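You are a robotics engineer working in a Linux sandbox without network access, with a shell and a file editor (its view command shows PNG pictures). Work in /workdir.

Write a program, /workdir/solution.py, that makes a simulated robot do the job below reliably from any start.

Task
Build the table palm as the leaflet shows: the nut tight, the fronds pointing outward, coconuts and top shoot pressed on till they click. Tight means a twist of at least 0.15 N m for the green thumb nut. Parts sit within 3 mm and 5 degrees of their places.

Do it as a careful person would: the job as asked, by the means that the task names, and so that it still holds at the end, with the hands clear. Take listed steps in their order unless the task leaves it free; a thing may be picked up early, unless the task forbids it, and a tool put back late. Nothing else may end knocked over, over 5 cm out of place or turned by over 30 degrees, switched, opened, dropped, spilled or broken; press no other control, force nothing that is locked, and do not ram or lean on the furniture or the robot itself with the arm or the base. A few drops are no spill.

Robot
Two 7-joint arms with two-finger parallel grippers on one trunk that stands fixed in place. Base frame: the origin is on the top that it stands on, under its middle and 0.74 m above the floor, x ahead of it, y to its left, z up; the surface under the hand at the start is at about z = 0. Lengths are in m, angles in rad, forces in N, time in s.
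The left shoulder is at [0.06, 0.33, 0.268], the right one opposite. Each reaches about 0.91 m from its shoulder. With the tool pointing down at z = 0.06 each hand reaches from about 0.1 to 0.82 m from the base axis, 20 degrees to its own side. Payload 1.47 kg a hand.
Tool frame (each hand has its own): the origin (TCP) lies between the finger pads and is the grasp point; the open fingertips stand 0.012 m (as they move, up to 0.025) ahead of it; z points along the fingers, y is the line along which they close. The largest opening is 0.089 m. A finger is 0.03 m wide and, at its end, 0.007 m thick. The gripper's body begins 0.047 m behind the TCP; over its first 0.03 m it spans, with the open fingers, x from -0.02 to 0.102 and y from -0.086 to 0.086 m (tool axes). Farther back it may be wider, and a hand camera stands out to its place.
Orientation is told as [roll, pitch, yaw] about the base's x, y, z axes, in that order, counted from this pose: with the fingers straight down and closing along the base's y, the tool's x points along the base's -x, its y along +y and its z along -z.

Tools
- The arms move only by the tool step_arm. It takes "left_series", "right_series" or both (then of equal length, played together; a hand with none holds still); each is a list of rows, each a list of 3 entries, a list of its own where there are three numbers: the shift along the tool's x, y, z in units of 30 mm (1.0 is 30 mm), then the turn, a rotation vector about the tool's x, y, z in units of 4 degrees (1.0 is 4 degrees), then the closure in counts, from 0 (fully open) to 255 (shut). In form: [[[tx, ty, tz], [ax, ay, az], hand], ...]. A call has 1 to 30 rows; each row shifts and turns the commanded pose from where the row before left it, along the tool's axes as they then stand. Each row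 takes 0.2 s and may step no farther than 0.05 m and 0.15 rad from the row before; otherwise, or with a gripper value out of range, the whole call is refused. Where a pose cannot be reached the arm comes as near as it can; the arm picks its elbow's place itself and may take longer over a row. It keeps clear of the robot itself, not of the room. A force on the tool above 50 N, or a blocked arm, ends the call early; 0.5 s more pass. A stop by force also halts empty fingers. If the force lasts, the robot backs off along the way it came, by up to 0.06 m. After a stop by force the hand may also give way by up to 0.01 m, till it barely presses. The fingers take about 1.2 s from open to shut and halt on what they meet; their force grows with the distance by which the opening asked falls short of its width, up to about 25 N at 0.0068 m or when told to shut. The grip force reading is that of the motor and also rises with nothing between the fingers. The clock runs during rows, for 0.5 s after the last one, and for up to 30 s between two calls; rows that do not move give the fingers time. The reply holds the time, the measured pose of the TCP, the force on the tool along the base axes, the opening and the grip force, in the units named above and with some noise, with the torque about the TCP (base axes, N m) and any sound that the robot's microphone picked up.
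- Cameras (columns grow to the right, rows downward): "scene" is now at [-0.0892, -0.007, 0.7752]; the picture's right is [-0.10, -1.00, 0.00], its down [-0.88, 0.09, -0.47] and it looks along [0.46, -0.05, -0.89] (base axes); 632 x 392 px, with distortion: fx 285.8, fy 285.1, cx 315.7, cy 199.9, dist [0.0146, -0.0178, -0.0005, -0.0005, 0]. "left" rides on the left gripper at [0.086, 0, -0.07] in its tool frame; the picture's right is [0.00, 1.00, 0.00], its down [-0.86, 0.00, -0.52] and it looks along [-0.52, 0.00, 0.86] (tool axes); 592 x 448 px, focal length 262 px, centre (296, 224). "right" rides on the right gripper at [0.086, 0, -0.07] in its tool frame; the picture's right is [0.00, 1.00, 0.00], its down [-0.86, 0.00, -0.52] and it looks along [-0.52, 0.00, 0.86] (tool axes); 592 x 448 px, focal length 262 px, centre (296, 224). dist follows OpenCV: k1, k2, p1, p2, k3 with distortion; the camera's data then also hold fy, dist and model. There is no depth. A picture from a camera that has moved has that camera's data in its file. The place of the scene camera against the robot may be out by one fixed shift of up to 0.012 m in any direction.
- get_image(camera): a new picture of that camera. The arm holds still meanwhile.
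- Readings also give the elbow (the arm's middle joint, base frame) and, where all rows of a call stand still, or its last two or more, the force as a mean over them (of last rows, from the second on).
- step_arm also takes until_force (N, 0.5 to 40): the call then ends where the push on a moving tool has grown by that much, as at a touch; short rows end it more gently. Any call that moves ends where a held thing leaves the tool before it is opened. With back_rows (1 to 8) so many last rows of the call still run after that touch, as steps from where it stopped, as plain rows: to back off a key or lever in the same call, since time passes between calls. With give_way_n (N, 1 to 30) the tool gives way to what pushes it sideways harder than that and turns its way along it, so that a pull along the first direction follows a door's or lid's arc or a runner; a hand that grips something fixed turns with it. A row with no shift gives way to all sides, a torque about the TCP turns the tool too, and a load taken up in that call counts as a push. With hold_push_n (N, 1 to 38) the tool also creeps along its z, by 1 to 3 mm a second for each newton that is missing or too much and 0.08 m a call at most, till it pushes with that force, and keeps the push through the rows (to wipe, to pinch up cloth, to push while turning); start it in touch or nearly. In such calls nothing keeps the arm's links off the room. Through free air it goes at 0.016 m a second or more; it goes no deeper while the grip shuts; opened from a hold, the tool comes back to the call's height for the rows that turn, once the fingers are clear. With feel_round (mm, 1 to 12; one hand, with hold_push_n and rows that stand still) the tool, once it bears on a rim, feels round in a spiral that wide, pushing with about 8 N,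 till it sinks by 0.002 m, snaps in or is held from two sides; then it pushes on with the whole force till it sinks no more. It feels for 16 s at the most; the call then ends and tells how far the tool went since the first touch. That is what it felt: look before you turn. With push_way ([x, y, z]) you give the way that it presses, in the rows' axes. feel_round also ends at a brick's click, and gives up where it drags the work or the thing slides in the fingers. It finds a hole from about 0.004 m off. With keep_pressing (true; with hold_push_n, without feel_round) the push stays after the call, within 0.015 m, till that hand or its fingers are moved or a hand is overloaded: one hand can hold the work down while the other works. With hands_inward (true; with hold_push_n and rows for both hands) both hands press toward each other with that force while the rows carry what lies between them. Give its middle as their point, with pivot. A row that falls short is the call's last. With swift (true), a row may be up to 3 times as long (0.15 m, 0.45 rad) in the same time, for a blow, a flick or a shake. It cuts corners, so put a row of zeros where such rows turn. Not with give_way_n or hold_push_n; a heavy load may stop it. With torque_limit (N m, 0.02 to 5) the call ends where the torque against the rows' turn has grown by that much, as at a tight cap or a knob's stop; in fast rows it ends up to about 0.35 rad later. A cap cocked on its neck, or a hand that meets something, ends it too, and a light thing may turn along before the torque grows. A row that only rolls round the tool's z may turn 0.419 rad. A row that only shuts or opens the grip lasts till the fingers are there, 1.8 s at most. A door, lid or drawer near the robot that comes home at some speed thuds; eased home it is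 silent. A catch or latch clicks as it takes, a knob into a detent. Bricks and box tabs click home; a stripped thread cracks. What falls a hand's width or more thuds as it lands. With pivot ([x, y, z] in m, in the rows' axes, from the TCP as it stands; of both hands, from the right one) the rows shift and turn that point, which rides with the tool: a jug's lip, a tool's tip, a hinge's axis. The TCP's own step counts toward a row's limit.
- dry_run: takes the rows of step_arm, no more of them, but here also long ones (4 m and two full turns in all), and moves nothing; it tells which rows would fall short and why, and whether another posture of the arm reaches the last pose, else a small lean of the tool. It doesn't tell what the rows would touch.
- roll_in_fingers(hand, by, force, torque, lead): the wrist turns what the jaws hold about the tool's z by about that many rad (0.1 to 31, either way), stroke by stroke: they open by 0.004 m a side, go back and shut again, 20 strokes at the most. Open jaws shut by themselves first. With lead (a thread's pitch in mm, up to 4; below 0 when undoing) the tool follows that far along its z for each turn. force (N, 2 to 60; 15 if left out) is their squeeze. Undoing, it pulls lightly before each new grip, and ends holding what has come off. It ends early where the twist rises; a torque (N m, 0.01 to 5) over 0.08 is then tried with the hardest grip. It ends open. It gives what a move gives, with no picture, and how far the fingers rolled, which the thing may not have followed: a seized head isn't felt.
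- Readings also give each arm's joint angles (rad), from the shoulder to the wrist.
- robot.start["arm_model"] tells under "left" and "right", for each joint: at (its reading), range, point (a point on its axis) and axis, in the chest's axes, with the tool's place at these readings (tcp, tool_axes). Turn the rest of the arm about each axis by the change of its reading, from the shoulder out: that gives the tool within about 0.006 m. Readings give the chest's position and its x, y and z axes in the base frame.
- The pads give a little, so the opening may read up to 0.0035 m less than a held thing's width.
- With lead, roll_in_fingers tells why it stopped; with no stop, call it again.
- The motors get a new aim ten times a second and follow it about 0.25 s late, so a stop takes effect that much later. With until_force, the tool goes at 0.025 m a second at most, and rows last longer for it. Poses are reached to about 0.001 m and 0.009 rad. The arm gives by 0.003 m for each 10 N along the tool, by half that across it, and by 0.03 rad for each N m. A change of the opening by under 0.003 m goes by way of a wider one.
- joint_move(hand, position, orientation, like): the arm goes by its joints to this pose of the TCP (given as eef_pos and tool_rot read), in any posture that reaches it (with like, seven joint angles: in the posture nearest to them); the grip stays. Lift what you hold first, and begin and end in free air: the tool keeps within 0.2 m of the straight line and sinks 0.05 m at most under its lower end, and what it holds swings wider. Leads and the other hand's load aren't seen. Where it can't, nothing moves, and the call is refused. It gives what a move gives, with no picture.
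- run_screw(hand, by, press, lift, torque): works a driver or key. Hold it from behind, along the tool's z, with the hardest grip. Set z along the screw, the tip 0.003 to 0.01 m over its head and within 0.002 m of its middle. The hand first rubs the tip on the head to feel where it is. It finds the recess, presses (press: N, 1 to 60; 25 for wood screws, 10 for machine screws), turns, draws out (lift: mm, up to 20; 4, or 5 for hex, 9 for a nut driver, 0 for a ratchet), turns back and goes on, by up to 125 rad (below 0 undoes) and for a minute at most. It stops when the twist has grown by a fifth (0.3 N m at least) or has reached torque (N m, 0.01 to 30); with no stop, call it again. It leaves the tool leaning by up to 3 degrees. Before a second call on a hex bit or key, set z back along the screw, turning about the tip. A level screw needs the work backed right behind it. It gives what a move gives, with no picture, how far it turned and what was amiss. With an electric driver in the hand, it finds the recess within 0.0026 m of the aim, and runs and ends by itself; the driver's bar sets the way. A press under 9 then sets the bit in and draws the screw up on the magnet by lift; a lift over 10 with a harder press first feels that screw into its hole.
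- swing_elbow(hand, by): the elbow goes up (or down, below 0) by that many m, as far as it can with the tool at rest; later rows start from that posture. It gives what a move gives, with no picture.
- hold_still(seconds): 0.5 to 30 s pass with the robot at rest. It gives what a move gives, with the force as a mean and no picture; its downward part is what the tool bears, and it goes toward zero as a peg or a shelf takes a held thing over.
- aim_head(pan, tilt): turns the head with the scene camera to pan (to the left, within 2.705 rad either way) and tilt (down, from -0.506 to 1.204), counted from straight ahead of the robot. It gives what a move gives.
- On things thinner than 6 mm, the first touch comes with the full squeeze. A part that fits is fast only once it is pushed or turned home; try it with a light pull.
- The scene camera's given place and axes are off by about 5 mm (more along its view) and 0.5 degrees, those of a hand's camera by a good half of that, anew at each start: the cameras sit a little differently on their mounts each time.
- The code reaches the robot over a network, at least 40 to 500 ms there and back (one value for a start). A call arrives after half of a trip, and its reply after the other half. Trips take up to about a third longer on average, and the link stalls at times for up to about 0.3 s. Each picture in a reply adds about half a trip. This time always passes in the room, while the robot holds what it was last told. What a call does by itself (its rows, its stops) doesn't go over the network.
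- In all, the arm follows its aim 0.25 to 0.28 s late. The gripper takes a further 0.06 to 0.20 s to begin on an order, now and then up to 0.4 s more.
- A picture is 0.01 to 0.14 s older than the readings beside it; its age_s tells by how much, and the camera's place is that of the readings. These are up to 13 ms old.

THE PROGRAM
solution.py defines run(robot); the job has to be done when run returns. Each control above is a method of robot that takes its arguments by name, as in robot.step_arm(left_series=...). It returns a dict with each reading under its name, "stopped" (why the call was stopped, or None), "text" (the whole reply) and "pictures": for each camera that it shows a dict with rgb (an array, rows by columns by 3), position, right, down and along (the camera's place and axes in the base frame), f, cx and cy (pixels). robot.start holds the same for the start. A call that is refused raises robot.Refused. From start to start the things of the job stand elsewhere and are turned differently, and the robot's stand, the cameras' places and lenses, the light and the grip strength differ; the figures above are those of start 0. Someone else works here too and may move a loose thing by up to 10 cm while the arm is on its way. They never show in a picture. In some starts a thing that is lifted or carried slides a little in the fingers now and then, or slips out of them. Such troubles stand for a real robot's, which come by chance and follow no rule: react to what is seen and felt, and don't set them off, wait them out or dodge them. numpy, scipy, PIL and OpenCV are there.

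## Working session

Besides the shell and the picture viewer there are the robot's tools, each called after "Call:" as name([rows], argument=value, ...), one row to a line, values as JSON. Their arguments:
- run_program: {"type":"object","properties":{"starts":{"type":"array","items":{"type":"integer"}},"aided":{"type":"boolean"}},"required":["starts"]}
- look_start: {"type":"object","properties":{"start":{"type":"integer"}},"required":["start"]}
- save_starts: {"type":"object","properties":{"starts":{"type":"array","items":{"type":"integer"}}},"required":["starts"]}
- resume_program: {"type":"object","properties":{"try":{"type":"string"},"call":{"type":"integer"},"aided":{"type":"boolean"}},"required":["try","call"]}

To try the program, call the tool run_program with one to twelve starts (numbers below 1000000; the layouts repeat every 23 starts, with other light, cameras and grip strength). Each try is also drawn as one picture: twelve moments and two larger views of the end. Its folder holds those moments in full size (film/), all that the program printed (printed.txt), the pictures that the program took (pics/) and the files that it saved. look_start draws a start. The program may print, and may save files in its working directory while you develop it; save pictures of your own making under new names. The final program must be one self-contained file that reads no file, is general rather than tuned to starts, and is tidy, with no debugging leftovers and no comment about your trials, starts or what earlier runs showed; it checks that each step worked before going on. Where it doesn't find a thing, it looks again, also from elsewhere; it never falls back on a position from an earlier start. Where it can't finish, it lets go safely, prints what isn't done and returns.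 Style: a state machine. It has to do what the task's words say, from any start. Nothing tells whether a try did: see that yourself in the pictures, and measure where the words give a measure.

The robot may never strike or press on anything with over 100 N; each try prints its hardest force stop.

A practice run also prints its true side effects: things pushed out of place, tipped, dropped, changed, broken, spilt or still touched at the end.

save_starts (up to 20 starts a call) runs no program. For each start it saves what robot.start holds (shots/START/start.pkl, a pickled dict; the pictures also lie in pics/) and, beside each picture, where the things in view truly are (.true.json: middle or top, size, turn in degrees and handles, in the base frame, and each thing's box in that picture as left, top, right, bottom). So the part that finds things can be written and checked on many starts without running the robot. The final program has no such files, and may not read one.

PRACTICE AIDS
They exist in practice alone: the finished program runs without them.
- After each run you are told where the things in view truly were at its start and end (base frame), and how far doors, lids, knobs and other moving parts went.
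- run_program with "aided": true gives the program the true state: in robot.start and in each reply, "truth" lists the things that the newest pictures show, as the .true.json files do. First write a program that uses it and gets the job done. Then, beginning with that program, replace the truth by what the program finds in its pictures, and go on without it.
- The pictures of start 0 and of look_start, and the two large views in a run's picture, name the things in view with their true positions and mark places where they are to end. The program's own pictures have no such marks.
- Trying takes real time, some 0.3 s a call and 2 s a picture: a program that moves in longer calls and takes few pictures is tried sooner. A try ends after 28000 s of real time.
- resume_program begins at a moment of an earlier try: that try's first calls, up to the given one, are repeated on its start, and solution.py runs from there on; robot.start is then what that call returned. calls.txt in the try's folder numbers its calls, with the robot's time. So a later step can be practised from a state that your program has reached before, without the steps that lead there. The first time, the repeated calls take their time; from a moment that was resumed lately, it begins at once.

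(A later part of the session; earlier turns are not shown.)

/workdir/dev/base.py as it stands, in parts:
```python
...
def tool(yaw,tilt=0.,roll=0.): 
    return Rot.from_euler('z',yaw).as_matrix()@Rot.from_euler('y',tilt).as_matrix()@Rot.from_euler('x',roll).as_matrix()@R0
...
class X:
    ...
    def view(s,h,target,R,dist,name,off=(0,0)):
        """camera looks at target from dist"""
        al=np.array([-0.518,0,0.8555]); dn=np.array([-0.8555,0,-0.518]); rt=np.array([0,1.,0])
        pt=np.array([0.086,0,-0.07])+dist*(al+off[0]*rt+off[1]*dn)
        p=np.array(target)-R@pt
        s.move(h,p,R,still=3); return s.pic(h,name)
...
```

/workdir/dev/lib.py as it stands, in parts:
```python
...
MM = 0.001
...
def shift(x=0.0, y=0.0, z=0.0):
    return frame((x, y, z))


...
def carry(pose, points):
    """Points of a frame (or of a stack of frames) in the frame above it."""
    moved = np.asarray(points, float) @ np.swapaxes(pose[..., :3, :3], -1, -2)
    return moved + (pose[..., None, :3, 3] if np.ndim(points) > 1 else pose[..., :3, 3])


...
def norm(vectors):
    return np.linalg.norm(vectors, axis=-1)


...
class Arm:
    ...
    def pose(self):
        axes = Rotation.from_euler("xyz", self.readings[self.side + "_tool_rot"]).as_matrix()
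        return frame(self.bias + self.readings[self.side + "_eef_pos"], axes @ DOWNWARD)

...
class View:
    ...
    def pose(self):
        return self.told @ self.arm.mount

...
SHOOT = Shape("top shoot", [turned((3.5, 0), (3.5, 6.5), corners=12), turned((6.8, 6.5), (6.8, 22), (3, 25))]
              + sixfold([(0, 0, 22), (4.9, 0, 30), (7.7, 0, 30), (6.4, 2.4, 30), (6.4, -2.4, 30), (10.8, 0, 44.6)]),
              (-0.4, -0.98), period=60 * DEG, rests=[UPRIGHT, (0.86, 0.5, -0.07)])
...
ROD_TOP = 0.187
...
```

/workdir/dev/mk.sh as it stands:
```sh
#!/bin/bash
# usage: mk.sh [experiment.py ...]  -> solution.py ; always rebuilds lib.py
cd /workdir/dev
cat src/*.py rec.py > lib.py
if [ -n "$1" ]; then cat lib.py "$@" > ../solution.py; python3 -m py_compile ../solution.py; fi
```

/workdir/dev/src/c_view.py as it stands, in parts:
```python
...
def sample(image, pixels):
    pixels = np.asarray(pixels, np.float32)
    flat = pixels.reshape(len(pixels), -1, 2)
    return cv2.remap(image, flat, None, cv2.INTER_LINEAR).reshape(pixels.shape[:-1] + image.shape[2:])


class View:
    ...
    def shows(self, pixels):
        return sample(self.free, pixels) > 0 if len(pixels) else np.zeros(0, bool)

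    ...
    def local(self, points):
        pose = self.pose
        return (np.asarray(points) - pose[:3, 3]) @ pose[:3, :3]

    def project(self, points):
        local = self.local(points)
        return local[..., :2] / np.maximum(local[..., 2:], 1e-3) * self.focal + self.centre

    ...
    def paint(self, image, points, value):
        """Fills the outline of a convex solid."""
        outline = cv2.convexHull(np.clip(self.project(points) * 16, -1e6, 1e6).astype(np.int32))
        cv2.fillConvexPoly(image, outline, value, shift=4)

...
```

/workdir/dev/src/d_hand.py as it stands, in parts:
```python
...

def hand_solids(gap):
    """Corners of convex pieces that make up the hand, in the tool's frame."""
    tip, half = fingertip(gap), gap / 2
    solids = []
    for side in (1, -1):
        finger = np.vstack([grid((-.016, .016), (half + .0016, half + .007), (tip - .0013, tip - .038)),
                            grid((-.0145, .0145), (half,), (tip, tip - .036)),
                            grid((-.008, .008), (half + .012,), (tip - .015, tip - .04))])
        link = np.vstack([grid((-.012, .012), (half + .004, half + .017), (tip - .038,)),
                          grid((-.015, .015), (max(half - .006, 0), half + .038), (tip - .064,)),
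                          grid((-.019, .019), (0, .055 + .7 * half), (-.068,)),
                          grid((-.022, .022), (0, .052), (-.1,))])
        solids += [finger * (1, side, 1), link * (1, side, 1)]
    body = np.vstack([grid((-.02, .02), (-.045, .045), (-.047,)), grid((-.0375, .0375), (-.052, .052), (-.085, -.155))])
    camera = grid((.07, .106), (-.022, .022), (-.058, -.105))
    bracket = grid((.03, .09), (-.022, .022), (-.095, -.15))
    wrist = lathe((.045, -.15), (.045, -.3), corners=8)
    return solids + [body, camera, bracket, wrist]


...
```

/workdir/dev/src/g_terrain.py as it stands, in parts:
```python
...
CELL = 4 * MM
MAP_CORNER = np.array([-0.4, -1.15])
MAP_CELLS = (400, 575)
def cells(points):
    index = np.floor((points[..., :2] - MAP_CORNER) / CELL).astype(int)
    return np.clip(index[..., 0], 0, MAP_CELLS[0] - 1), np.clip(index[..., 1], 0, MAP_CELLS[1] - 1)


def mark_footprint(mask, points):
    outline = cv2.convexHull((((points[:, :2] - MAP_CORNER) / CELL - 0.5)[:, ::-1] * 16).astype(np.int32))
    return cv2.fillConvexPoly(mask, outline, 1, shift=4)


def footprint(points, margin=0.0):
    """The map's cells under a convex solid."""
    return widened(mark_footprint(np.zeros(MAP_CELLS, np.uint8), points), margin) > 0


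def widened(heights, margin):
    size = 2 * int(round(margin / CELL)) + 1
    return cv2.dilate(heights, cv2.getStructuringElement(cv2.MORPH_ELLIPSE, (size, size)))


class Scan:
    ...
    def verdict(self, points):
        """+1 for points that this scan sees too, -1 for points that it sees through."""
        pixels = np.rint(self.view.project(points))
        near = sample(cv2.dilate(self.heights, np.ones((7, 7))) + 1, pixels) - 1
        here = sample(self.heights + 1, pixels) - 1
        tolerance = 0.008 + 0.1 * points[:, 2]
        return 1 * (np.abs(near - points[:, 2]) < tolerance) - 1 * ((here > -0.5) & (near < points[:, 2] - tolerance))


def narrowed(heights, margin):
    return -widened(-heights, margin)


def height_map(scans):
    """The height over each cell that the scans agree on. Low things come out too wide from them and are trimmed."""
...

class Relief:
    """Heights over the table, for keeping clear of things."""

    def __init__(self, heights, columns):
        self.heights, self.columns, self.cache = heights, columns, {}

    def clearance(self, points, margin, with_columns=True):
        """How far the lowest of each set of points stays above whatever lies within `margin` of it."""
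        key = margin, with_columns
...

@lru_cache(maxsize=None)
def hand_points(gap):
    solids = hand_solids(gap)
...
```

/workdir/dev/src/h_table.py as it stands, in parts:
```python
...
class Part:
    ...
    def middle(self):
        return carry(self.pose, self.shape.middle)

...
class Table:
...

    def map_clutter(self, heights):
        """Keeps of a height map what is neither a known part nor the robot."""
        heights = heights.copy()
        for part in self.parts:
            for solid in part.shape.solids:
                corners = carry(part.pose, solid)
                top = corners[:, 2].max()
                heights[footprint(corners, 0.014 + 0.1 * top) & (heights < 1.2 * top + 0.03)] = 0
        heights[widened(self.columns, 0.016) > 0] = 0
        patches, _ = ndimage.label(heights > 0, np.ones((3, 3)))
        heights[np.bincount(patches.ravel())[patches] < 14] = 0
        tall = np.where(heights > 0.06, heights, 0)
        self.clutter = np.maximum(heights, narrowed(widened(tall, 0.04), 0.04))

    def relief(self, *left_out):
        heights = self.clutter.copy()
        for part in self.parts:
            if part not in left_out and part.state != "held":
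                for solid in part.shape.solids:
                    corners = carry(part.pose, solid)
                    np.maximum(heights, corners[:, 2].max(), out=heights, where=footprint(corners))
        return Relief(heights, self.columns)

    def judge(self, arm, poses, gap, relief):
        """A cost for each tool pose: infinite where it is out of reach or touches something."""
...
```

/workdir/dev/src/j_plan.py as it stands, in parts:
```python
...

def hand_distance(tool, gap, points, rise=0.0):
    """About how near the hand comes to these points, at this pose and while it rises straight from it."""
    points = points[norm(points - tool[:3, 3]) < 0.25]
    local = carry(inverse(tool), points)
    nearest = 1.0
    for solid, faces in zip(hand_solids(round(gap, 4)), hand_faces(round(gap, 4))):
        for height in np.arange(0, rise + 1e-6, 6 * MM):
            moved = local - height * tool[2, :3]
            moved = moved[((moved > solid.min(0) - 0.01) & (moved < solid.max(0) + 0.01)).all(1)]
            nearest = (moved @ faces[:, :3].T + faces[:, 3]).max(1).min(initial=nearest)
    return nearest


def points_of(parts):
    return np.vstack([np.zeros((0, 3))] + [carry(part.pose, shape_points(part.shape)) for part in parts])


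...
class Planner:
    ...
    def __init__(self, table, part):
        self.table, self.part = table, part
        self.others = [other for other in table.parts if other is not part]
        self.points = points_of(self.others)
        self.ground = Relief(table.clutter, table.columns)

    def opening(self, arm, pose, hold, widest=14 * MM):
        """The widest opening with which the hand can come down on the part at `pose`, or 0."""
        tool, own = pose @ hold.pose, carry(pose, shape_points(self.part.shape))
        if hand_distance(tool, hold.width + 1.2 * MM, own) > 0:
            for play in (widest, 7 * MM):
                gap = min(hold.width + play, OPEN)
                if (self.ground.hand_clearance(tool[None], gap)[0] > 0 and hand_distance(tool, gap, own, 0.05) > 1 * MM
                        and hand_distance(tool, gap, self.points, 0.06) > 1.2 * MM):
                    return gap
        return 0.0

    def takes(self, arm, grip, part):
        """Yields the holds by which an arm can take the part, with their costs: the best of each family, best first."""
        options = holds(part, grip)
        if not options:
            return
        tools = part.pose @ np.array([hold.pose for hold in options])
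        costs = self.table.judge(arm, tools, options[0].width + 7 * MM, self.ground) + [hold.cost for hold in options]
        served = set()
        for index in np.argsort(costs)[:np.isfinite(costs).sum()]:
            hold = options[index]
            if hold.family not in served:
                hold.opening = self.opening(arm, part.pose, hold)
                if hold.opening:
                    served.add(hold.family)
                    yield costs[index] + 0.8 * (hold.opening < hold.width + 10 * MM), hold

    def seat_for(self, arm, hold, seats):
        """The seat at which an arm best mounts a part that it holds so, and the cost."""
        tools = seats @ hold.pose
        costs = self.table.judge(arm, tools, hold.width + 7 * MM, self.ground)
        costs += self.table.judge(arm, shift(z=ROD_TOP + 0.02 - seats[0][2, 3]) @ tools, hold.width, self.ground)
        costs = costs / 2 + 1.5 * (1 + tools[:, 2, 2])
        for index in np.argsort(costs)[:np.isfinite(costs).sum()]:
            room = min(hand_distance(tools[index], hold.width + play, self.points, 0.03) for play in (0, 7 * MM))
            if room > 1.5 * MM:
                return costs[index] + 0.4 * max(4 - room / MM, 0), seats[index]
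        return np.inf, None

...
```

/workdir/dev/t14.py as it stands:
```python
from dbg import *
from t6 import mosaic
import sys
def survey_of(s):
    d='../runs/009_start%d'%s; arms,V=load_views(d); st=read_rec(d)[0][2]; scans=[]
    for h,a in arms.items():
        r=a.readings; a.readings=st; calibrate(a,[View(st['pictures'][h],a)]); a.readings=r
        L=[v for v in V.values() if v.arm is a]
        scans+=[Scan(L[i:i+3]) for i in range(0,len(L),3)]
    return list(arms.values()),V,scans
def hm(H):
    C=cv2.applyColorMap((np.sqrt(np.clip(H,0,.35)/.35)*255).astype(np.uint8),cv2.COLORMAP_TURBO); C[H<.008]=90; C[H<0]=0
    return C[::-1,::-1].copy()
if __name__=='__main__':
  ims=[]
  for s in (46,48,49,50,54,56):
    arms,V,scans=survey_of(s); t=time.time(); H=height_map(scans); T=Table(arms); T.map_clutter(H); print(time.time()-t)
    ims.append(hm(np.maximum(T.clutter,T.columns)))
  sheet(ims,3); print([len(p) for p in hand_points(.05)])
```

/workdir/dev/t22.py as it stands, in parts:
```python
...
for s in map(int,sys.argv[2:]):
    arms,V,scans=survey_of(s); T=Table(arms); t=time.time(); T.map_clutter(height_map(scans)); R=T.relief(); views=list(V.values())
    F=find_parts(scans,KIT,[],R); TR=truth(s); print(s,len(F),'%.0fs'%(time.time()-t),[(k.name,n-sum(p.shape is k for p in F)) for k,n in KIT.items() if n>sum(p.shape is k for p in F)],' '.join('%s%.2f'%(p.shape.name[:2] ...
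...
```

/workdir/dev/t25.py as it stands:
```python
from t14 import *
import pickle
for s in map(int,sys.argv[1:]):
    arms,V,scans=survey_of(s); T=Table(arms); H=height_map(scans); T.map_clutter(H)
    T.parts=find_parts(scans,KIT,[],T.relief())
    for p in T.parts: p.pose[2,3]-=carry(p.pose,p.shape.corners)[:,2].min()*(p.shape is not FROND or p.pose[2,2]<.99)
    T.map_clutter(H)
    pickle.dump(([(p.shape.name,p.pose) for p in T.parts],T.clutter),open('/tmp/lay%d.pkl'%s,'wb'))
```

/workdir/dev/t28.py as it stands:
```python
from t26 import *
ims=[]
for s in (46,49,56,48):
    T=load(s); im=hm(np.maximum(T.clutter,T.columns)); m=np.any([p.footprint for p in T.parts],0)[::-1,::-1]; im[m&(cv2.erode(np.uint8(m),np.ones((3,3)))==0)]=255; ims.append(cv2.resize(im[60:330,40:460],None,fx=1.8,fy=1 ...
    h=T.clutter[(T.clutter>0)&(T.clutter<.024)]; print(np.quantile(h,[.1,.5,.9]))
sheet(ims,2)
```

View /workdir/v/a.png

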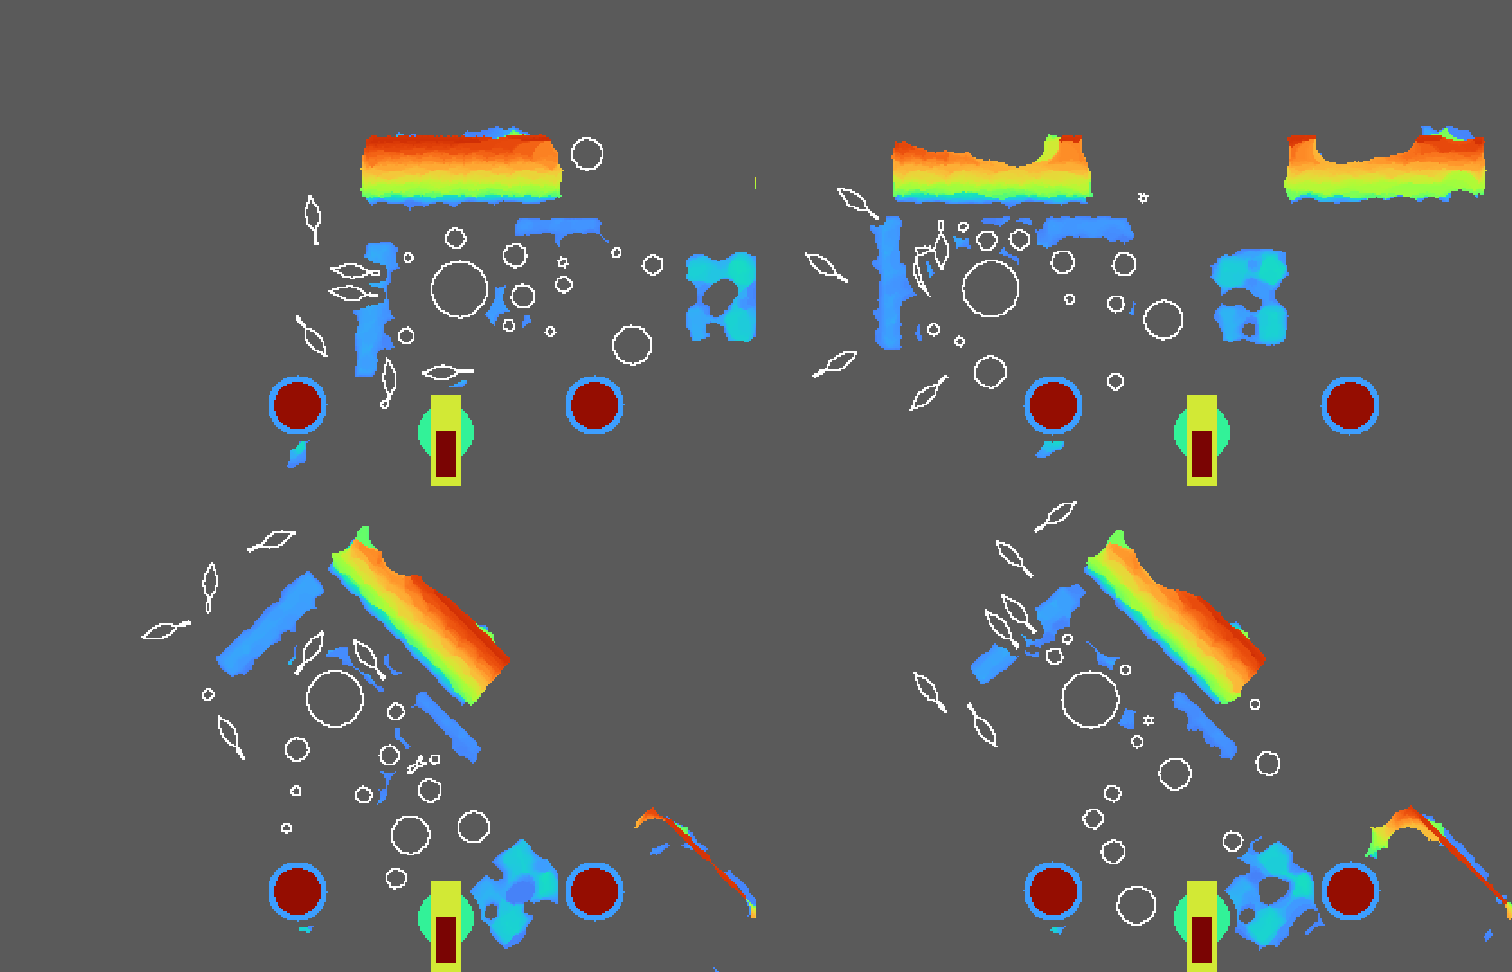

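```bash
cd /workdir/dev; python3 - <<'E'
s=open('src/g_terrain.py').read()
a=s.index('def narrowed'); b=s.index('class Relief')
s=s[:a]+'''    def heights_apart_from(self, parts, others):
        """The height over each cell (NaN: not seen), without the parts and without what the other scans see through."""
        masks = np.zeros((2,) + self.heights.shape, np.uint8)
        for part in parts:
            for solid in part.shape.solids:
                corners = carry(part.pose, solid)
                if self.view.local(corners)[:, 2].min() > 0.02:
                    self.view.paint(masks[int(corners[:, 2].max() > 0.07)], corners, 1)
        low, tall = (sample(widened(mask, 9 * CELL), self.view.project(self.points)) > 0 for mask in masks)
        points = self.points[(self.points[:, 2] > -0.015) & ~tall & ~(low & (self.points[:, 2] < 0.08))]
        raised = points[:, 2] > 0.012
        if raised.any():
            raised[raised] = sum(other.verdict(points[raised]) for other in others) < 0
        points = points[~raised]
        heights = np.full(MAP_CELLS, -1, np.float32)
        np.maximum.at(heights, cells(points), np.maximum(points[:, 2] - self.level, 0))
        heights = np.minimum(heights, ndimage.rank_filter(heights, -3, 3))
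        return np.where(heights < 0, np.nan, heights)


def tall_things(heights, unseen):
    """Things that stand high, their gaps filled. They may slope down on any side where no ground was seen."""
    tall = np.where(heights > 0.06, heights, 0)
    patches, _ = ndimage.label(widened(np.uint8(tall > 0), 5 * CELL))
    sizes = np.bincount(patches[tall > 0], minlength=patches.max() + 1)
    tall[sizes[patches] < 14] = 0
    slope, nearby = np.where(sizes[patches] > 150, tall, 0), widened(tall, 0.06)
    for patch in np.nonzero(sizes > 150)[0]:
        outline = footprint(MAP_CORNER + (np.argwhere((patches == patch) & (tall > 0)) + 0.5) * CELL)
        tall = np.where(outline & (tall == 0), nearby, tall)
    for _ in range(20):
        slope = np.maximum(slope, widened(slope, 2 * CELL) - 3.5 * CELL)
    ground = ndimage.uniform_filter(np.float32(~unseen & (heights < 0.011)), 5) > 0.4
    return np.where(unseen & (widened(np.uint8(ground), 5 * CELL) == 0), np.maximum(slope, tall), tall)


def low_things(heights, unseen, hidden):
    """Things that lie low. The scans show them too wide, so they are trimmed, except toward what is hidden."""
    heights = np.where(unseen, -widened(-widened(heights, 4 * CELL), 4 * CELL), heights)
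    heights = np.where(hidden, 0.06, cv2.medianBlur(np.minimum(heights, 0.06), 5))
    heights = -widened(-heights, 2 * CELL)
    patches, _ = ndimage.label((heights > 0.009) & ~hidden)
    return heights * (patches > 0) * (np.bincount(patches.ravel())[patches] > 25)


'''+s[b:]
s=s.replace("near < points[:, 2] - tolerance))\n\n\n    def heights_apart","near < points[:, 2] - tolerance))\n\n    def heights_apart")
open('src/g_terrain.py','w').write(s)
s=open('src/h_table.py').read()
a=s.index('    def map_clutter'); b=s.index('    def relief(')
s=s[:a]+'''    def map_clutter(self, scans):
        """Maps what the scans show besides the known parts and the robot."""
        layers = np.array([scan.heights_apart_from(self.parts, [other for other in scans if other is not scan])
                           for scan in scans])
        seen = np.isfinite(layers).any(0) & (widened(self.columns, 0.016) == 0)
        highest, usual = np.zeros((2,) + MAP_CELLS, np.float32)
        highest[seen], usual[seen] = np.nanmax(layers[:, seen], 0), np.nanmedian(layers[:, seen], 0)
        hidden = widened(np.uint8(sum((part.footprint for part in self.parts), np.zeros(MAP_CELLS)) > 0), 0.012) > 0
        self.clutter = np.maximum(tall_things(highest, ~seen), low_things(usual, ~seen, hidden)) * ~hidden

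'''+s[b:]
open('src/h_table.py','w').write(s)
s=open('src/c_view.py').read()
s=s.replace('''    flat = pixels.reshape(len(pixels), -1, 2)
    return cv2.remap(image, flat, None, cv2.INTER_LINEAR).reshape(pixels.shape[:-1] + image.shape[2:])''','''    flat = pixels.reshape(-1, 2)
    padded = np.pad(flat, ((0, 256 - len(flat) % 256), (0, 0))).reshape(-1, 256, 2)
    values = cv2.remap(image, padded, None, cv2.INTER_LINEAR).reshape((-1,) + image.shape[2:])
    return values[:len(flat)].reshape(pixels.shape[:-1] + image.shape[2:])''')
s=s.replace("return sample(self.free, pixels) > 0 if len(pixels) else np.zeros(0, bool)","return sample(self.free, pixels) > 0")
open('src/c_view.py','w').write(s)
s=open('t25.py').read()
s=s.replace("H=height_map(scans); T.map_clutter(H)","T.map_clutter(scans)").replace("T.map_clutter(H)","T.map_clutter(scans)")
open('t25.py','w').write(s)
E
sed -i 's/T.map_clutter(height_map(scans))/T.map_clutter(scans)/' t22.py
./mk.sh; (python3 t25.py 46 48 49 60 & python3 t25.py 50 54 56 68; wait); python3 t28.py
```

```text
[0.0059 0.0139 0.0194]
[0.0096 0.0135 0.0203]
[0.0093 0.0135 0.0203]
[0.0093 0.0128 0.0198]
```

View /workdir/v/a.png

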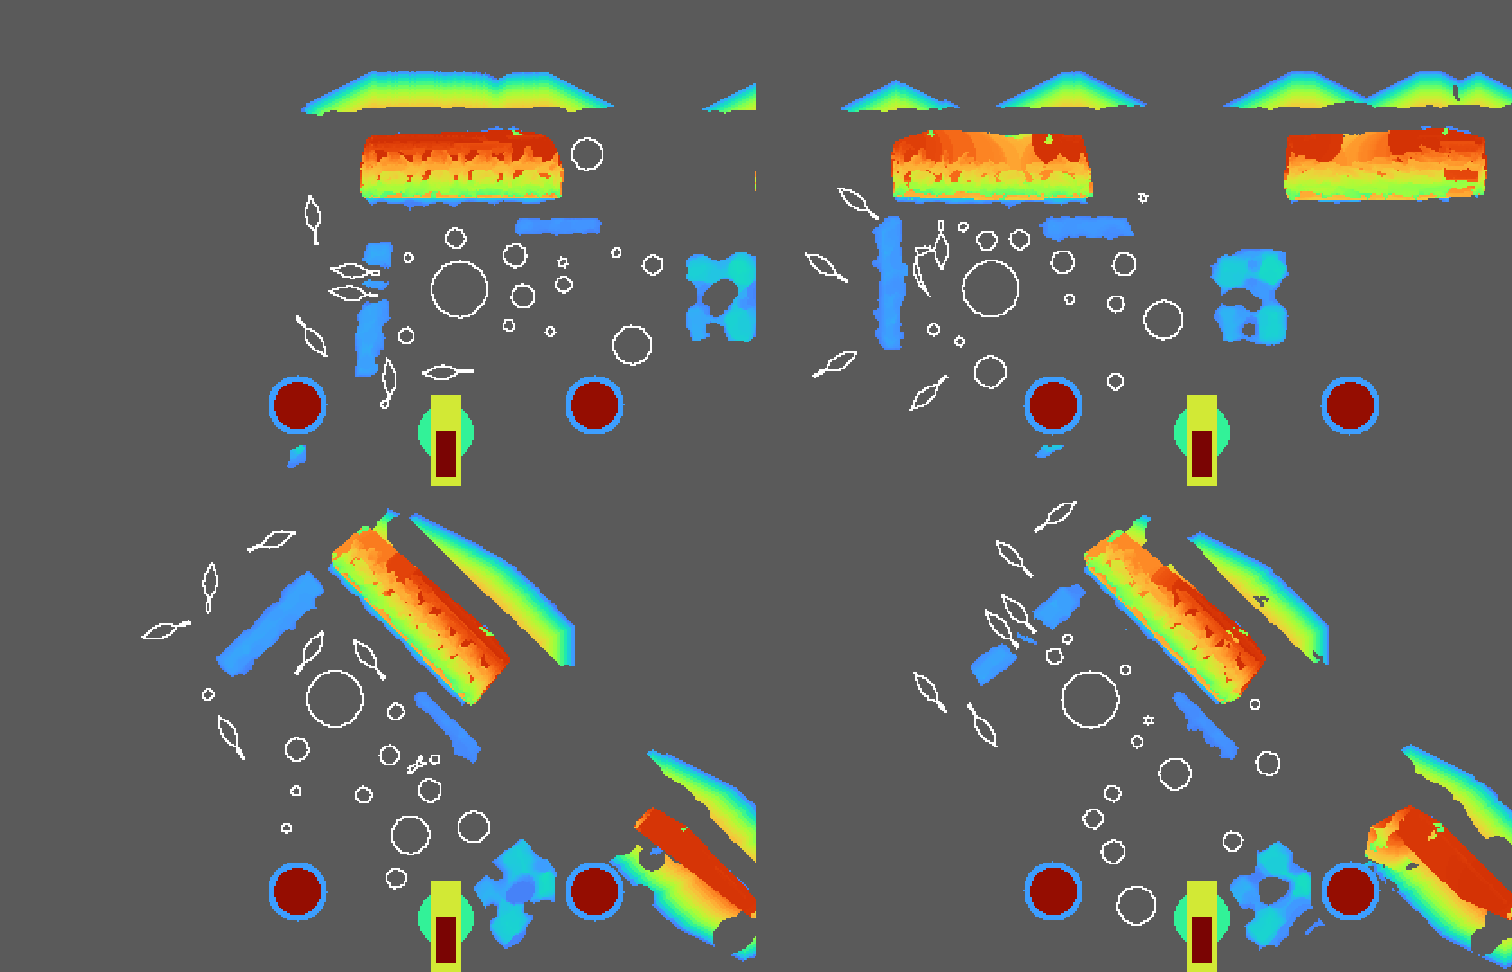

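```bash
cd /workdir/dev; python3 - <<'E'
s=open('src/g_terrain.py').read()
s=s.replace("    slope, nearby = np.where(sizes[patches] > 150, tall, 0), widened(tall, 0.06)\n","""    slope = np.where(sizes[patches] > 150, tall, 0)
    distance, nearest = ndimage.distance_transform_edt(tall == 0, return_indices=True)
    nearby = np.minimum(tall[tuple(nearest)] + 1.7 * CELL * np.float32(distance), tall.max())
""")
open('src/g_terrain.py','w').write(s)
s=open('src/j_plan.py').read()
s=s.replace("        if hand_distance(tool, hold.width + 1.2 * MM, own) > 0:","        if hand_distance(tool, hold.width + (7 if self.part.shape is SHOOT else 1.2) * MM, own) > 0:")
open('src/j_plan.py','w').write(s)
E
./mk.sh; (python3 t25.py 46 48 49 60 & python3 t25.py 50 54 56 68; wait);  (python3 t26.py 46 48 49 60 & python3 t26.py 50 54 56 68; wait)
```

```text
46 111s [ 0.3179 -0.0305] la r2.2 -28/7 | la r2.0 -28/7 | me r1.9 -28/7 | me r2.1 -28/7 | sm r1.9 -28/7 | sm l1.9 -28/7 | co r0.4 0/0 | co l0.4 0/0 | co r0.5 0/0 | co r0.5 0/0 | cr l1.3 10/0 | nu l0.0 0/0 | fr r0.4 0/0 | fr l0.5 0/0 | fr r0.5 0/0 | fr r0.6 0/0 | FROND NONE [134.  -3.] t12 | FROND NONE [110. 132.] t156 | to l1.1 0/0
48 75s [0.4861 0.2477] la l2.2 -28/7 | la r2.2 -28/7 | me l2.0 -28/7 | me r2.2 -28/7 | sm l2.0 -28/7 | sm l2.0 -28/7 | co l0.0 0/0 | co l0.5 0/0 | co l0.5 0/0 | co l1.0 -10/0 | cr r1.0 10/0 | nu l0.0 0/0 | fr l0.4 0/0 | fr l0.6 0/0 | fr l0.6 0/0 | fr l0.7 0/0 | fr l1.8 15/-2 | FROND NONE [894. 324.] t11 | to l1.1 0/0
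49 107s [0.3192 0.4687] la l2.2 -28/7 | la l2.0 -28/7 | me l2.1 -28/7 | me l2.0 -28/7 | sm l1.9 -28/7 | sm l2.8 -31/7 | co l3.2 24/0 | co l0.6 0/0 | co l1.4 -20/0 | co l1.8 -10/7 | cr l0.6 0/0 | nu l0.4 0/0 | fr l0.5 0/0 | fr l0.6 0/0 | fr l0.7 0/0 | fr l1.3 0/0 | FROND NONE [415. 579.] t11 | FROND NONE [357. 617.] t67 | to l1.1 0/0
60 109s [0.3184 0.1691] la l2.3 -28/7 | la l2.0 -28/7 | me l2.0 -28/7 | me r2.1 -28/7 | sm l2.0 -28/7 | sm l2.0 -28/7 | co r0.1 0/0 | co r0.4 0/0 | co l0.5 0/0 | co r0.5 0/0 | cr l0.3 0/0 | nu r0.0 0/0 | fr l0.6 0/0 | fr l0.6 0/0 | fr l0.7 0/0 | fr r1.2 -10/2 | fr l2.6 -10/2 | FROND NONE [338. 379.] t67 | to r1.1 0/0
Still running in the background as job /tmp/bash_jobs.1000/c8852a32c3cd (pid 3273).
```

```bash
cd /workdir/dev; kill -- -$(cat /tmp/bash_jobs.1000/c8852a32c3cd/pid); cat /tmp/bash_jobs.1000/c8852a32c3cd/stdout | tail -n +5 | cut -c1-420; nproc; python3 -m cProfile -o /tmp/p t26.py 48 >/dev/null; python3 -c "
import pstats;pstats.Stats('/tmp/p').sort_stats('cumtime').print_stats(22)" | cut -c1-150 | tail -24
```

```text
2
    403/1    0.005    0.000   78.460   78.460 {built-in method builtins.exec}
        1    0.004    0.004   78.460   78.460 t26.py:1(<module>)
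       40    0.010    0.000   77.704    1.943 /workdir/dev/lib.py:1354(direct)
     3870   35.174    0.009   70.327    0.018 /workdir/dev/lib.py:1280(hand_distance)
      312    0.019    0.000   60.560    0.194 /workdir/dev/lib.py:1342(seat_for)
    40235    0.015    0.000   55.374    0.001 {built-in method builtins.min}
     3594    0.017    0.000   55.358    0.015 /workdir/dev/lib.py:1349(<genexpr>)
  1065887   32.961    0.000   32.961    0.000 {method 'reduce' of 'numpy.ufunc' objects}
   191648    0.089    0.000   30.665    0.000 {method 'all' of 'numpy.ndarray' objects}
      426    0.012    0.000   17.131    0.040 /workdir/dev/lib.py:1326(takes)
      568    0.011    0.000   15.137    0.027 /workdir/dev/lib.py:1315(opening)
      704    0.032    0.000    6.666    0.009 /workdir/dev/lib.py:994(judge)
      704    0.514    0.001    5.310    0.008 /workdir/dev/lib.py:178(postures)
    10560    1.312    0.000    3.025    0.000 /workdir/dev/lib.py:165(chain)
   109125    1.023    0.000    1.220    0.000 /workdir/dev/lib.py:45(carry)
    15824    0.028    0.000    1.193    0.000 /workdir/dev/lib.py:64(norm)
   398641    0.137    0.000    1.121    0.000 {method 'max' of 'numpy.ndarray' objects}
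    10560    0.286    0.000    0.901    0.000 /workdir/dev/lib.py:51(spin)
     3925    0.123    0.000    0.899    0.000 /workdir/dev/lib.py:473(hand_solids)
```

```bash
cd /workdir/dev; python3 - <<'E'
s=open('src/j_plan.py').read()
a=s.index('@lru_cache(maxsize=None)\ndef hand_faces'); b=s.index('@lru_cache(maxsize=None)\ndef shape_points')
s=s[:a]+s[b:]
a=s.index('def hand_distance'); b=s.index('def points_of')
s=s[:a]+'''def hand_distance(tool, gap, points, rise=0.0, enough=5 * MM):
    """About how near the hand comes to these points, at this pose and while it rises straight from it."""
    local = np.float32(tool[:3, :3].T) @ np.float32(points - tool[:3, 3]).T
    nearest = enough
    for solid in hand_solids(round(gap, 4)):
        swept = np.vstack([solid, solid + rise * tool[2, :3]])
        near = local
        for axis, low, high in zip(range(3), swept.min(0) - enough, swept.max(0) + enough):
            near = near[:, (near[axis] > low) & (near[axis] < high)]
        if near.size:
            faces = ConvexHull(swept).equations
            nearest = min(nearest, (faces[:, :3] @ near + faces[:, 3:]).max(0).min())
        if nearest < 0:
            break
    return nearest


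'''+s[b:]
s=s.replace('''        self.points = points_of(self.others)
''','')
s=s.replace('''    def opening(self''','''    def points_near(self, pose):
        return points_of(other for other in self.others if norm(other.middle[:2] - pose[:2, 3]) < 0.25)

    def opening(self''')
s=s.replace("hand_distance(tool, gap, self.points, 0.06)","hand_distance(tool, gap, self.points_near(pose), 0.06)")
s=s.replace('''        for index in np.argsort(costs)[:np.isfinite(costs).sum()]:
            room = min(hand_distance(tools[index], hold.width + play, self.points, 0.03) for play in (0, 7 * MM))
''','''        points = points_of(other for other in self.others if other.state == "built")
        for index in np.argsort(costs)[:np.isfinite(costs).sum()]:
            room = hand_distance(tools[index], hold.width, points, 0.03)
            if room > 1.5 * MM:
                room = min(room, hand_distance(tools[index], hold.width + 7 * MM, points, 0.03))
''')
s=s.replace('''        costs = self.table.judge(arm, tools, hold.width + 7 * MM, self.ground)
        costs += self.table.judge(arm, shift(z=ROD_TOP + 0.02 - seats[0][2, 3]) @ tools, hold.width, self.ground)''','''        costs = self.table.judge(arm, tools, hold.width + 7 * MM, self.loose)
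        costs += self.table.judge(arm, shift(z=ROD_TOP + 0.02 - seats[0][2, 3]) @ tools, hold.width, self.loose)''')
s=s.replace('''        self.ground = Relief(table.clutter, table.columns)
''','''        self.ground = Relief(table.clutter, table.columns)
        self.loose = table.relief(part, *(other for other in self.others if other.state == "built"))
''')
open('src/j_plan.py','w').write(s)
s=open('src/d_hand.py').read()
s=s.replace("def hand_solids(gap):","@lru_cache(maxsize=500)\ndef hand_solids(gap):")
open('src/d_hand.py','w').write(s)
s=open('src/h_table.py').read()
s=s.replace('''                    np.maximum(heights, corners[:, 2].max(), out=heights, where=footprint(corners))
        return Relief(heights, self.columns)''','''                    tops.append((corners[:, 2].max(), corners))
        heights = np.zeros(MAP_CELLS, np.float32)
        for top, corners in sorted(tops, key=first):
            mark_footprint(heights, corners, top)
        return Relief(np.maximum(heights, self.clutter), self.columns)''').replace("        heights = self.clutter.copy()\n","        tops = []\n")
open('src/h_table.py','w').write(s)
s=open('src/g_terrain.py').read()
s=s.replace("def mark_footprint(mask, points):","def mark_footprint(mask, points, value=1):").replace("cv2.fillConvexPoly(mask, outline, 1, shift=4)","cv2.fillConvexPoly(mask, outline, float(value), shift=4)")
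open('src/g_terrain.py','w').write(s)
E
./mk.sh; export OMP_NUM_THREADS=1 OPENBLAS_NUM_THREADS=1; (timeout 250 python3 t26.py 46 49 & timeout 250 python3 t26.py 50 54 56 68; wait)
```

```text
46 11s [ 0.3179 -0.0305] la r2.2 -28/7 | la r2.0 -28/7 | me r1.9 -28/7 | me r2.1 -28/7 | sm r1.9 -28/7 | sm l1.9 -28/7 | co r0.4 0/0 | co l0.4 0/0 | co r0.5 0/0 | co r0.5 0/0 | cr l1.3 10/0 | nu l0.0 0/0 | fr r0.4 0/0 | fr l0.5 0/0 | fr r0.5 0/0 | fr r0.6 0/0 | FROND NONE [134.  -3.] t12 | FROND NONE [110. 132.] t156 | to l1.1 0/0
49 10s [0.3192 0.4687] la l2.2 -28/7 | la l2.0 -28/7 | me l2.1 -28/7 | me l2.0 -28/7 | sm l1.9 -28/7 | sm l2.8 -31/7 | co l3.2 24/0 | co l0.6 0/0 | co l1.4 -20/0 | co l1.8 -10/7 | cr l0.6 0/0 | nu l0.4 0/0 | fr l0.5 0/0 | fr l0.6 0/0 | fr l0.7 0/0 | fr l1.3 0/0 | FROND NONE [415. 579.] t11 | FROND NONE [357. 617.] t67 | to l1.1 0/0
50 10s [0.4901 0.2481] la l2.3 -28/7 | la l1.9 -28/7 | me r2.2 -28/7 | me r2.3 -28/7 | sm l1.9 -28/7 | sm l1.9 -28/7 | co l0.5 0/0 | co l0.5 0/0 | co l0.5 0/0 | co l1.0 0/-7 | cr r1.2 10/0 | nu l0.4 0/0 | fr l0.5 0/0 | fr l0.5 0/0 | fr l0.7 0/0 | fr l0.7 0/0 | fr l1.5 0/-2n | fr l1.7 15/0 | to l1.1 0/0
54 17s [ 0.2701 -0.0787] la l2.2 -28/7 | la r2.7 -28/7n | me l1.9 -28/7 | me l2.0 -28/7 | sm l2.0 -28/7 | sm r2.0 -28/7 | co r0.9 -12/0 | co l0.4 0/0 | co r0.5 0/0 | COCONUT NONE [  14. -170.] t131 | CROWN NONE [  97. -444.] t0 | nu l0.0 0/0 | fr r0.5 0/0 | fr r0.5 0/0 | fr r0.5 0/0 | fr l0.6 0/0 | fr r0.7 0/0 | fr r0.7 0/0 | to l1.1 0/0
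56 10s [0.488  0.2464] la l2.5 -28/7 | la l1.9 -28/7 | me l2.0 -28/7 | me r2.3 -31/7 | sm l2.0 -28/7 | sm l2.0 -28/7 | co r0.9 12/0 | co l0.4 0/0 | co r0.8 10/0 | co l1.8 -20/0 | cr l1.0 0/0 | nu l0.0 0/0 | fr l0.5 0/0 | fr l0.6 0/0 | fr l0.9 5/0 | FROND NONE [838. 387.] t12 | FROND NONE [576. 172.] t11 | FROND NONE [591. 302.] t11 | TOP SHOOT NONE [338.  66.] t85
68 13s [ 0.3207 -0.0317] la l2.2 -28/7 | la r2.0 -28/7 | me r2.0 -28/7 | me r2.0 -28/7 | sm r2.0 -28/7 | sm l1.9 -28/7 | co l0.1 0/0 | co r0.5 0/0 | co l0.5 0/0 | co l0.5 0/0 | cr l1.2 10/0 | nu r0.0 0/0 | fr r0.5 0/0 | fr r0.5 0/0 | fr l0.6 0/0 | fr r1.1 -10/2 | fr r1.8 10/0 | FROND NONE [444. 289.] t156 | to l1.6 -10/-7
```

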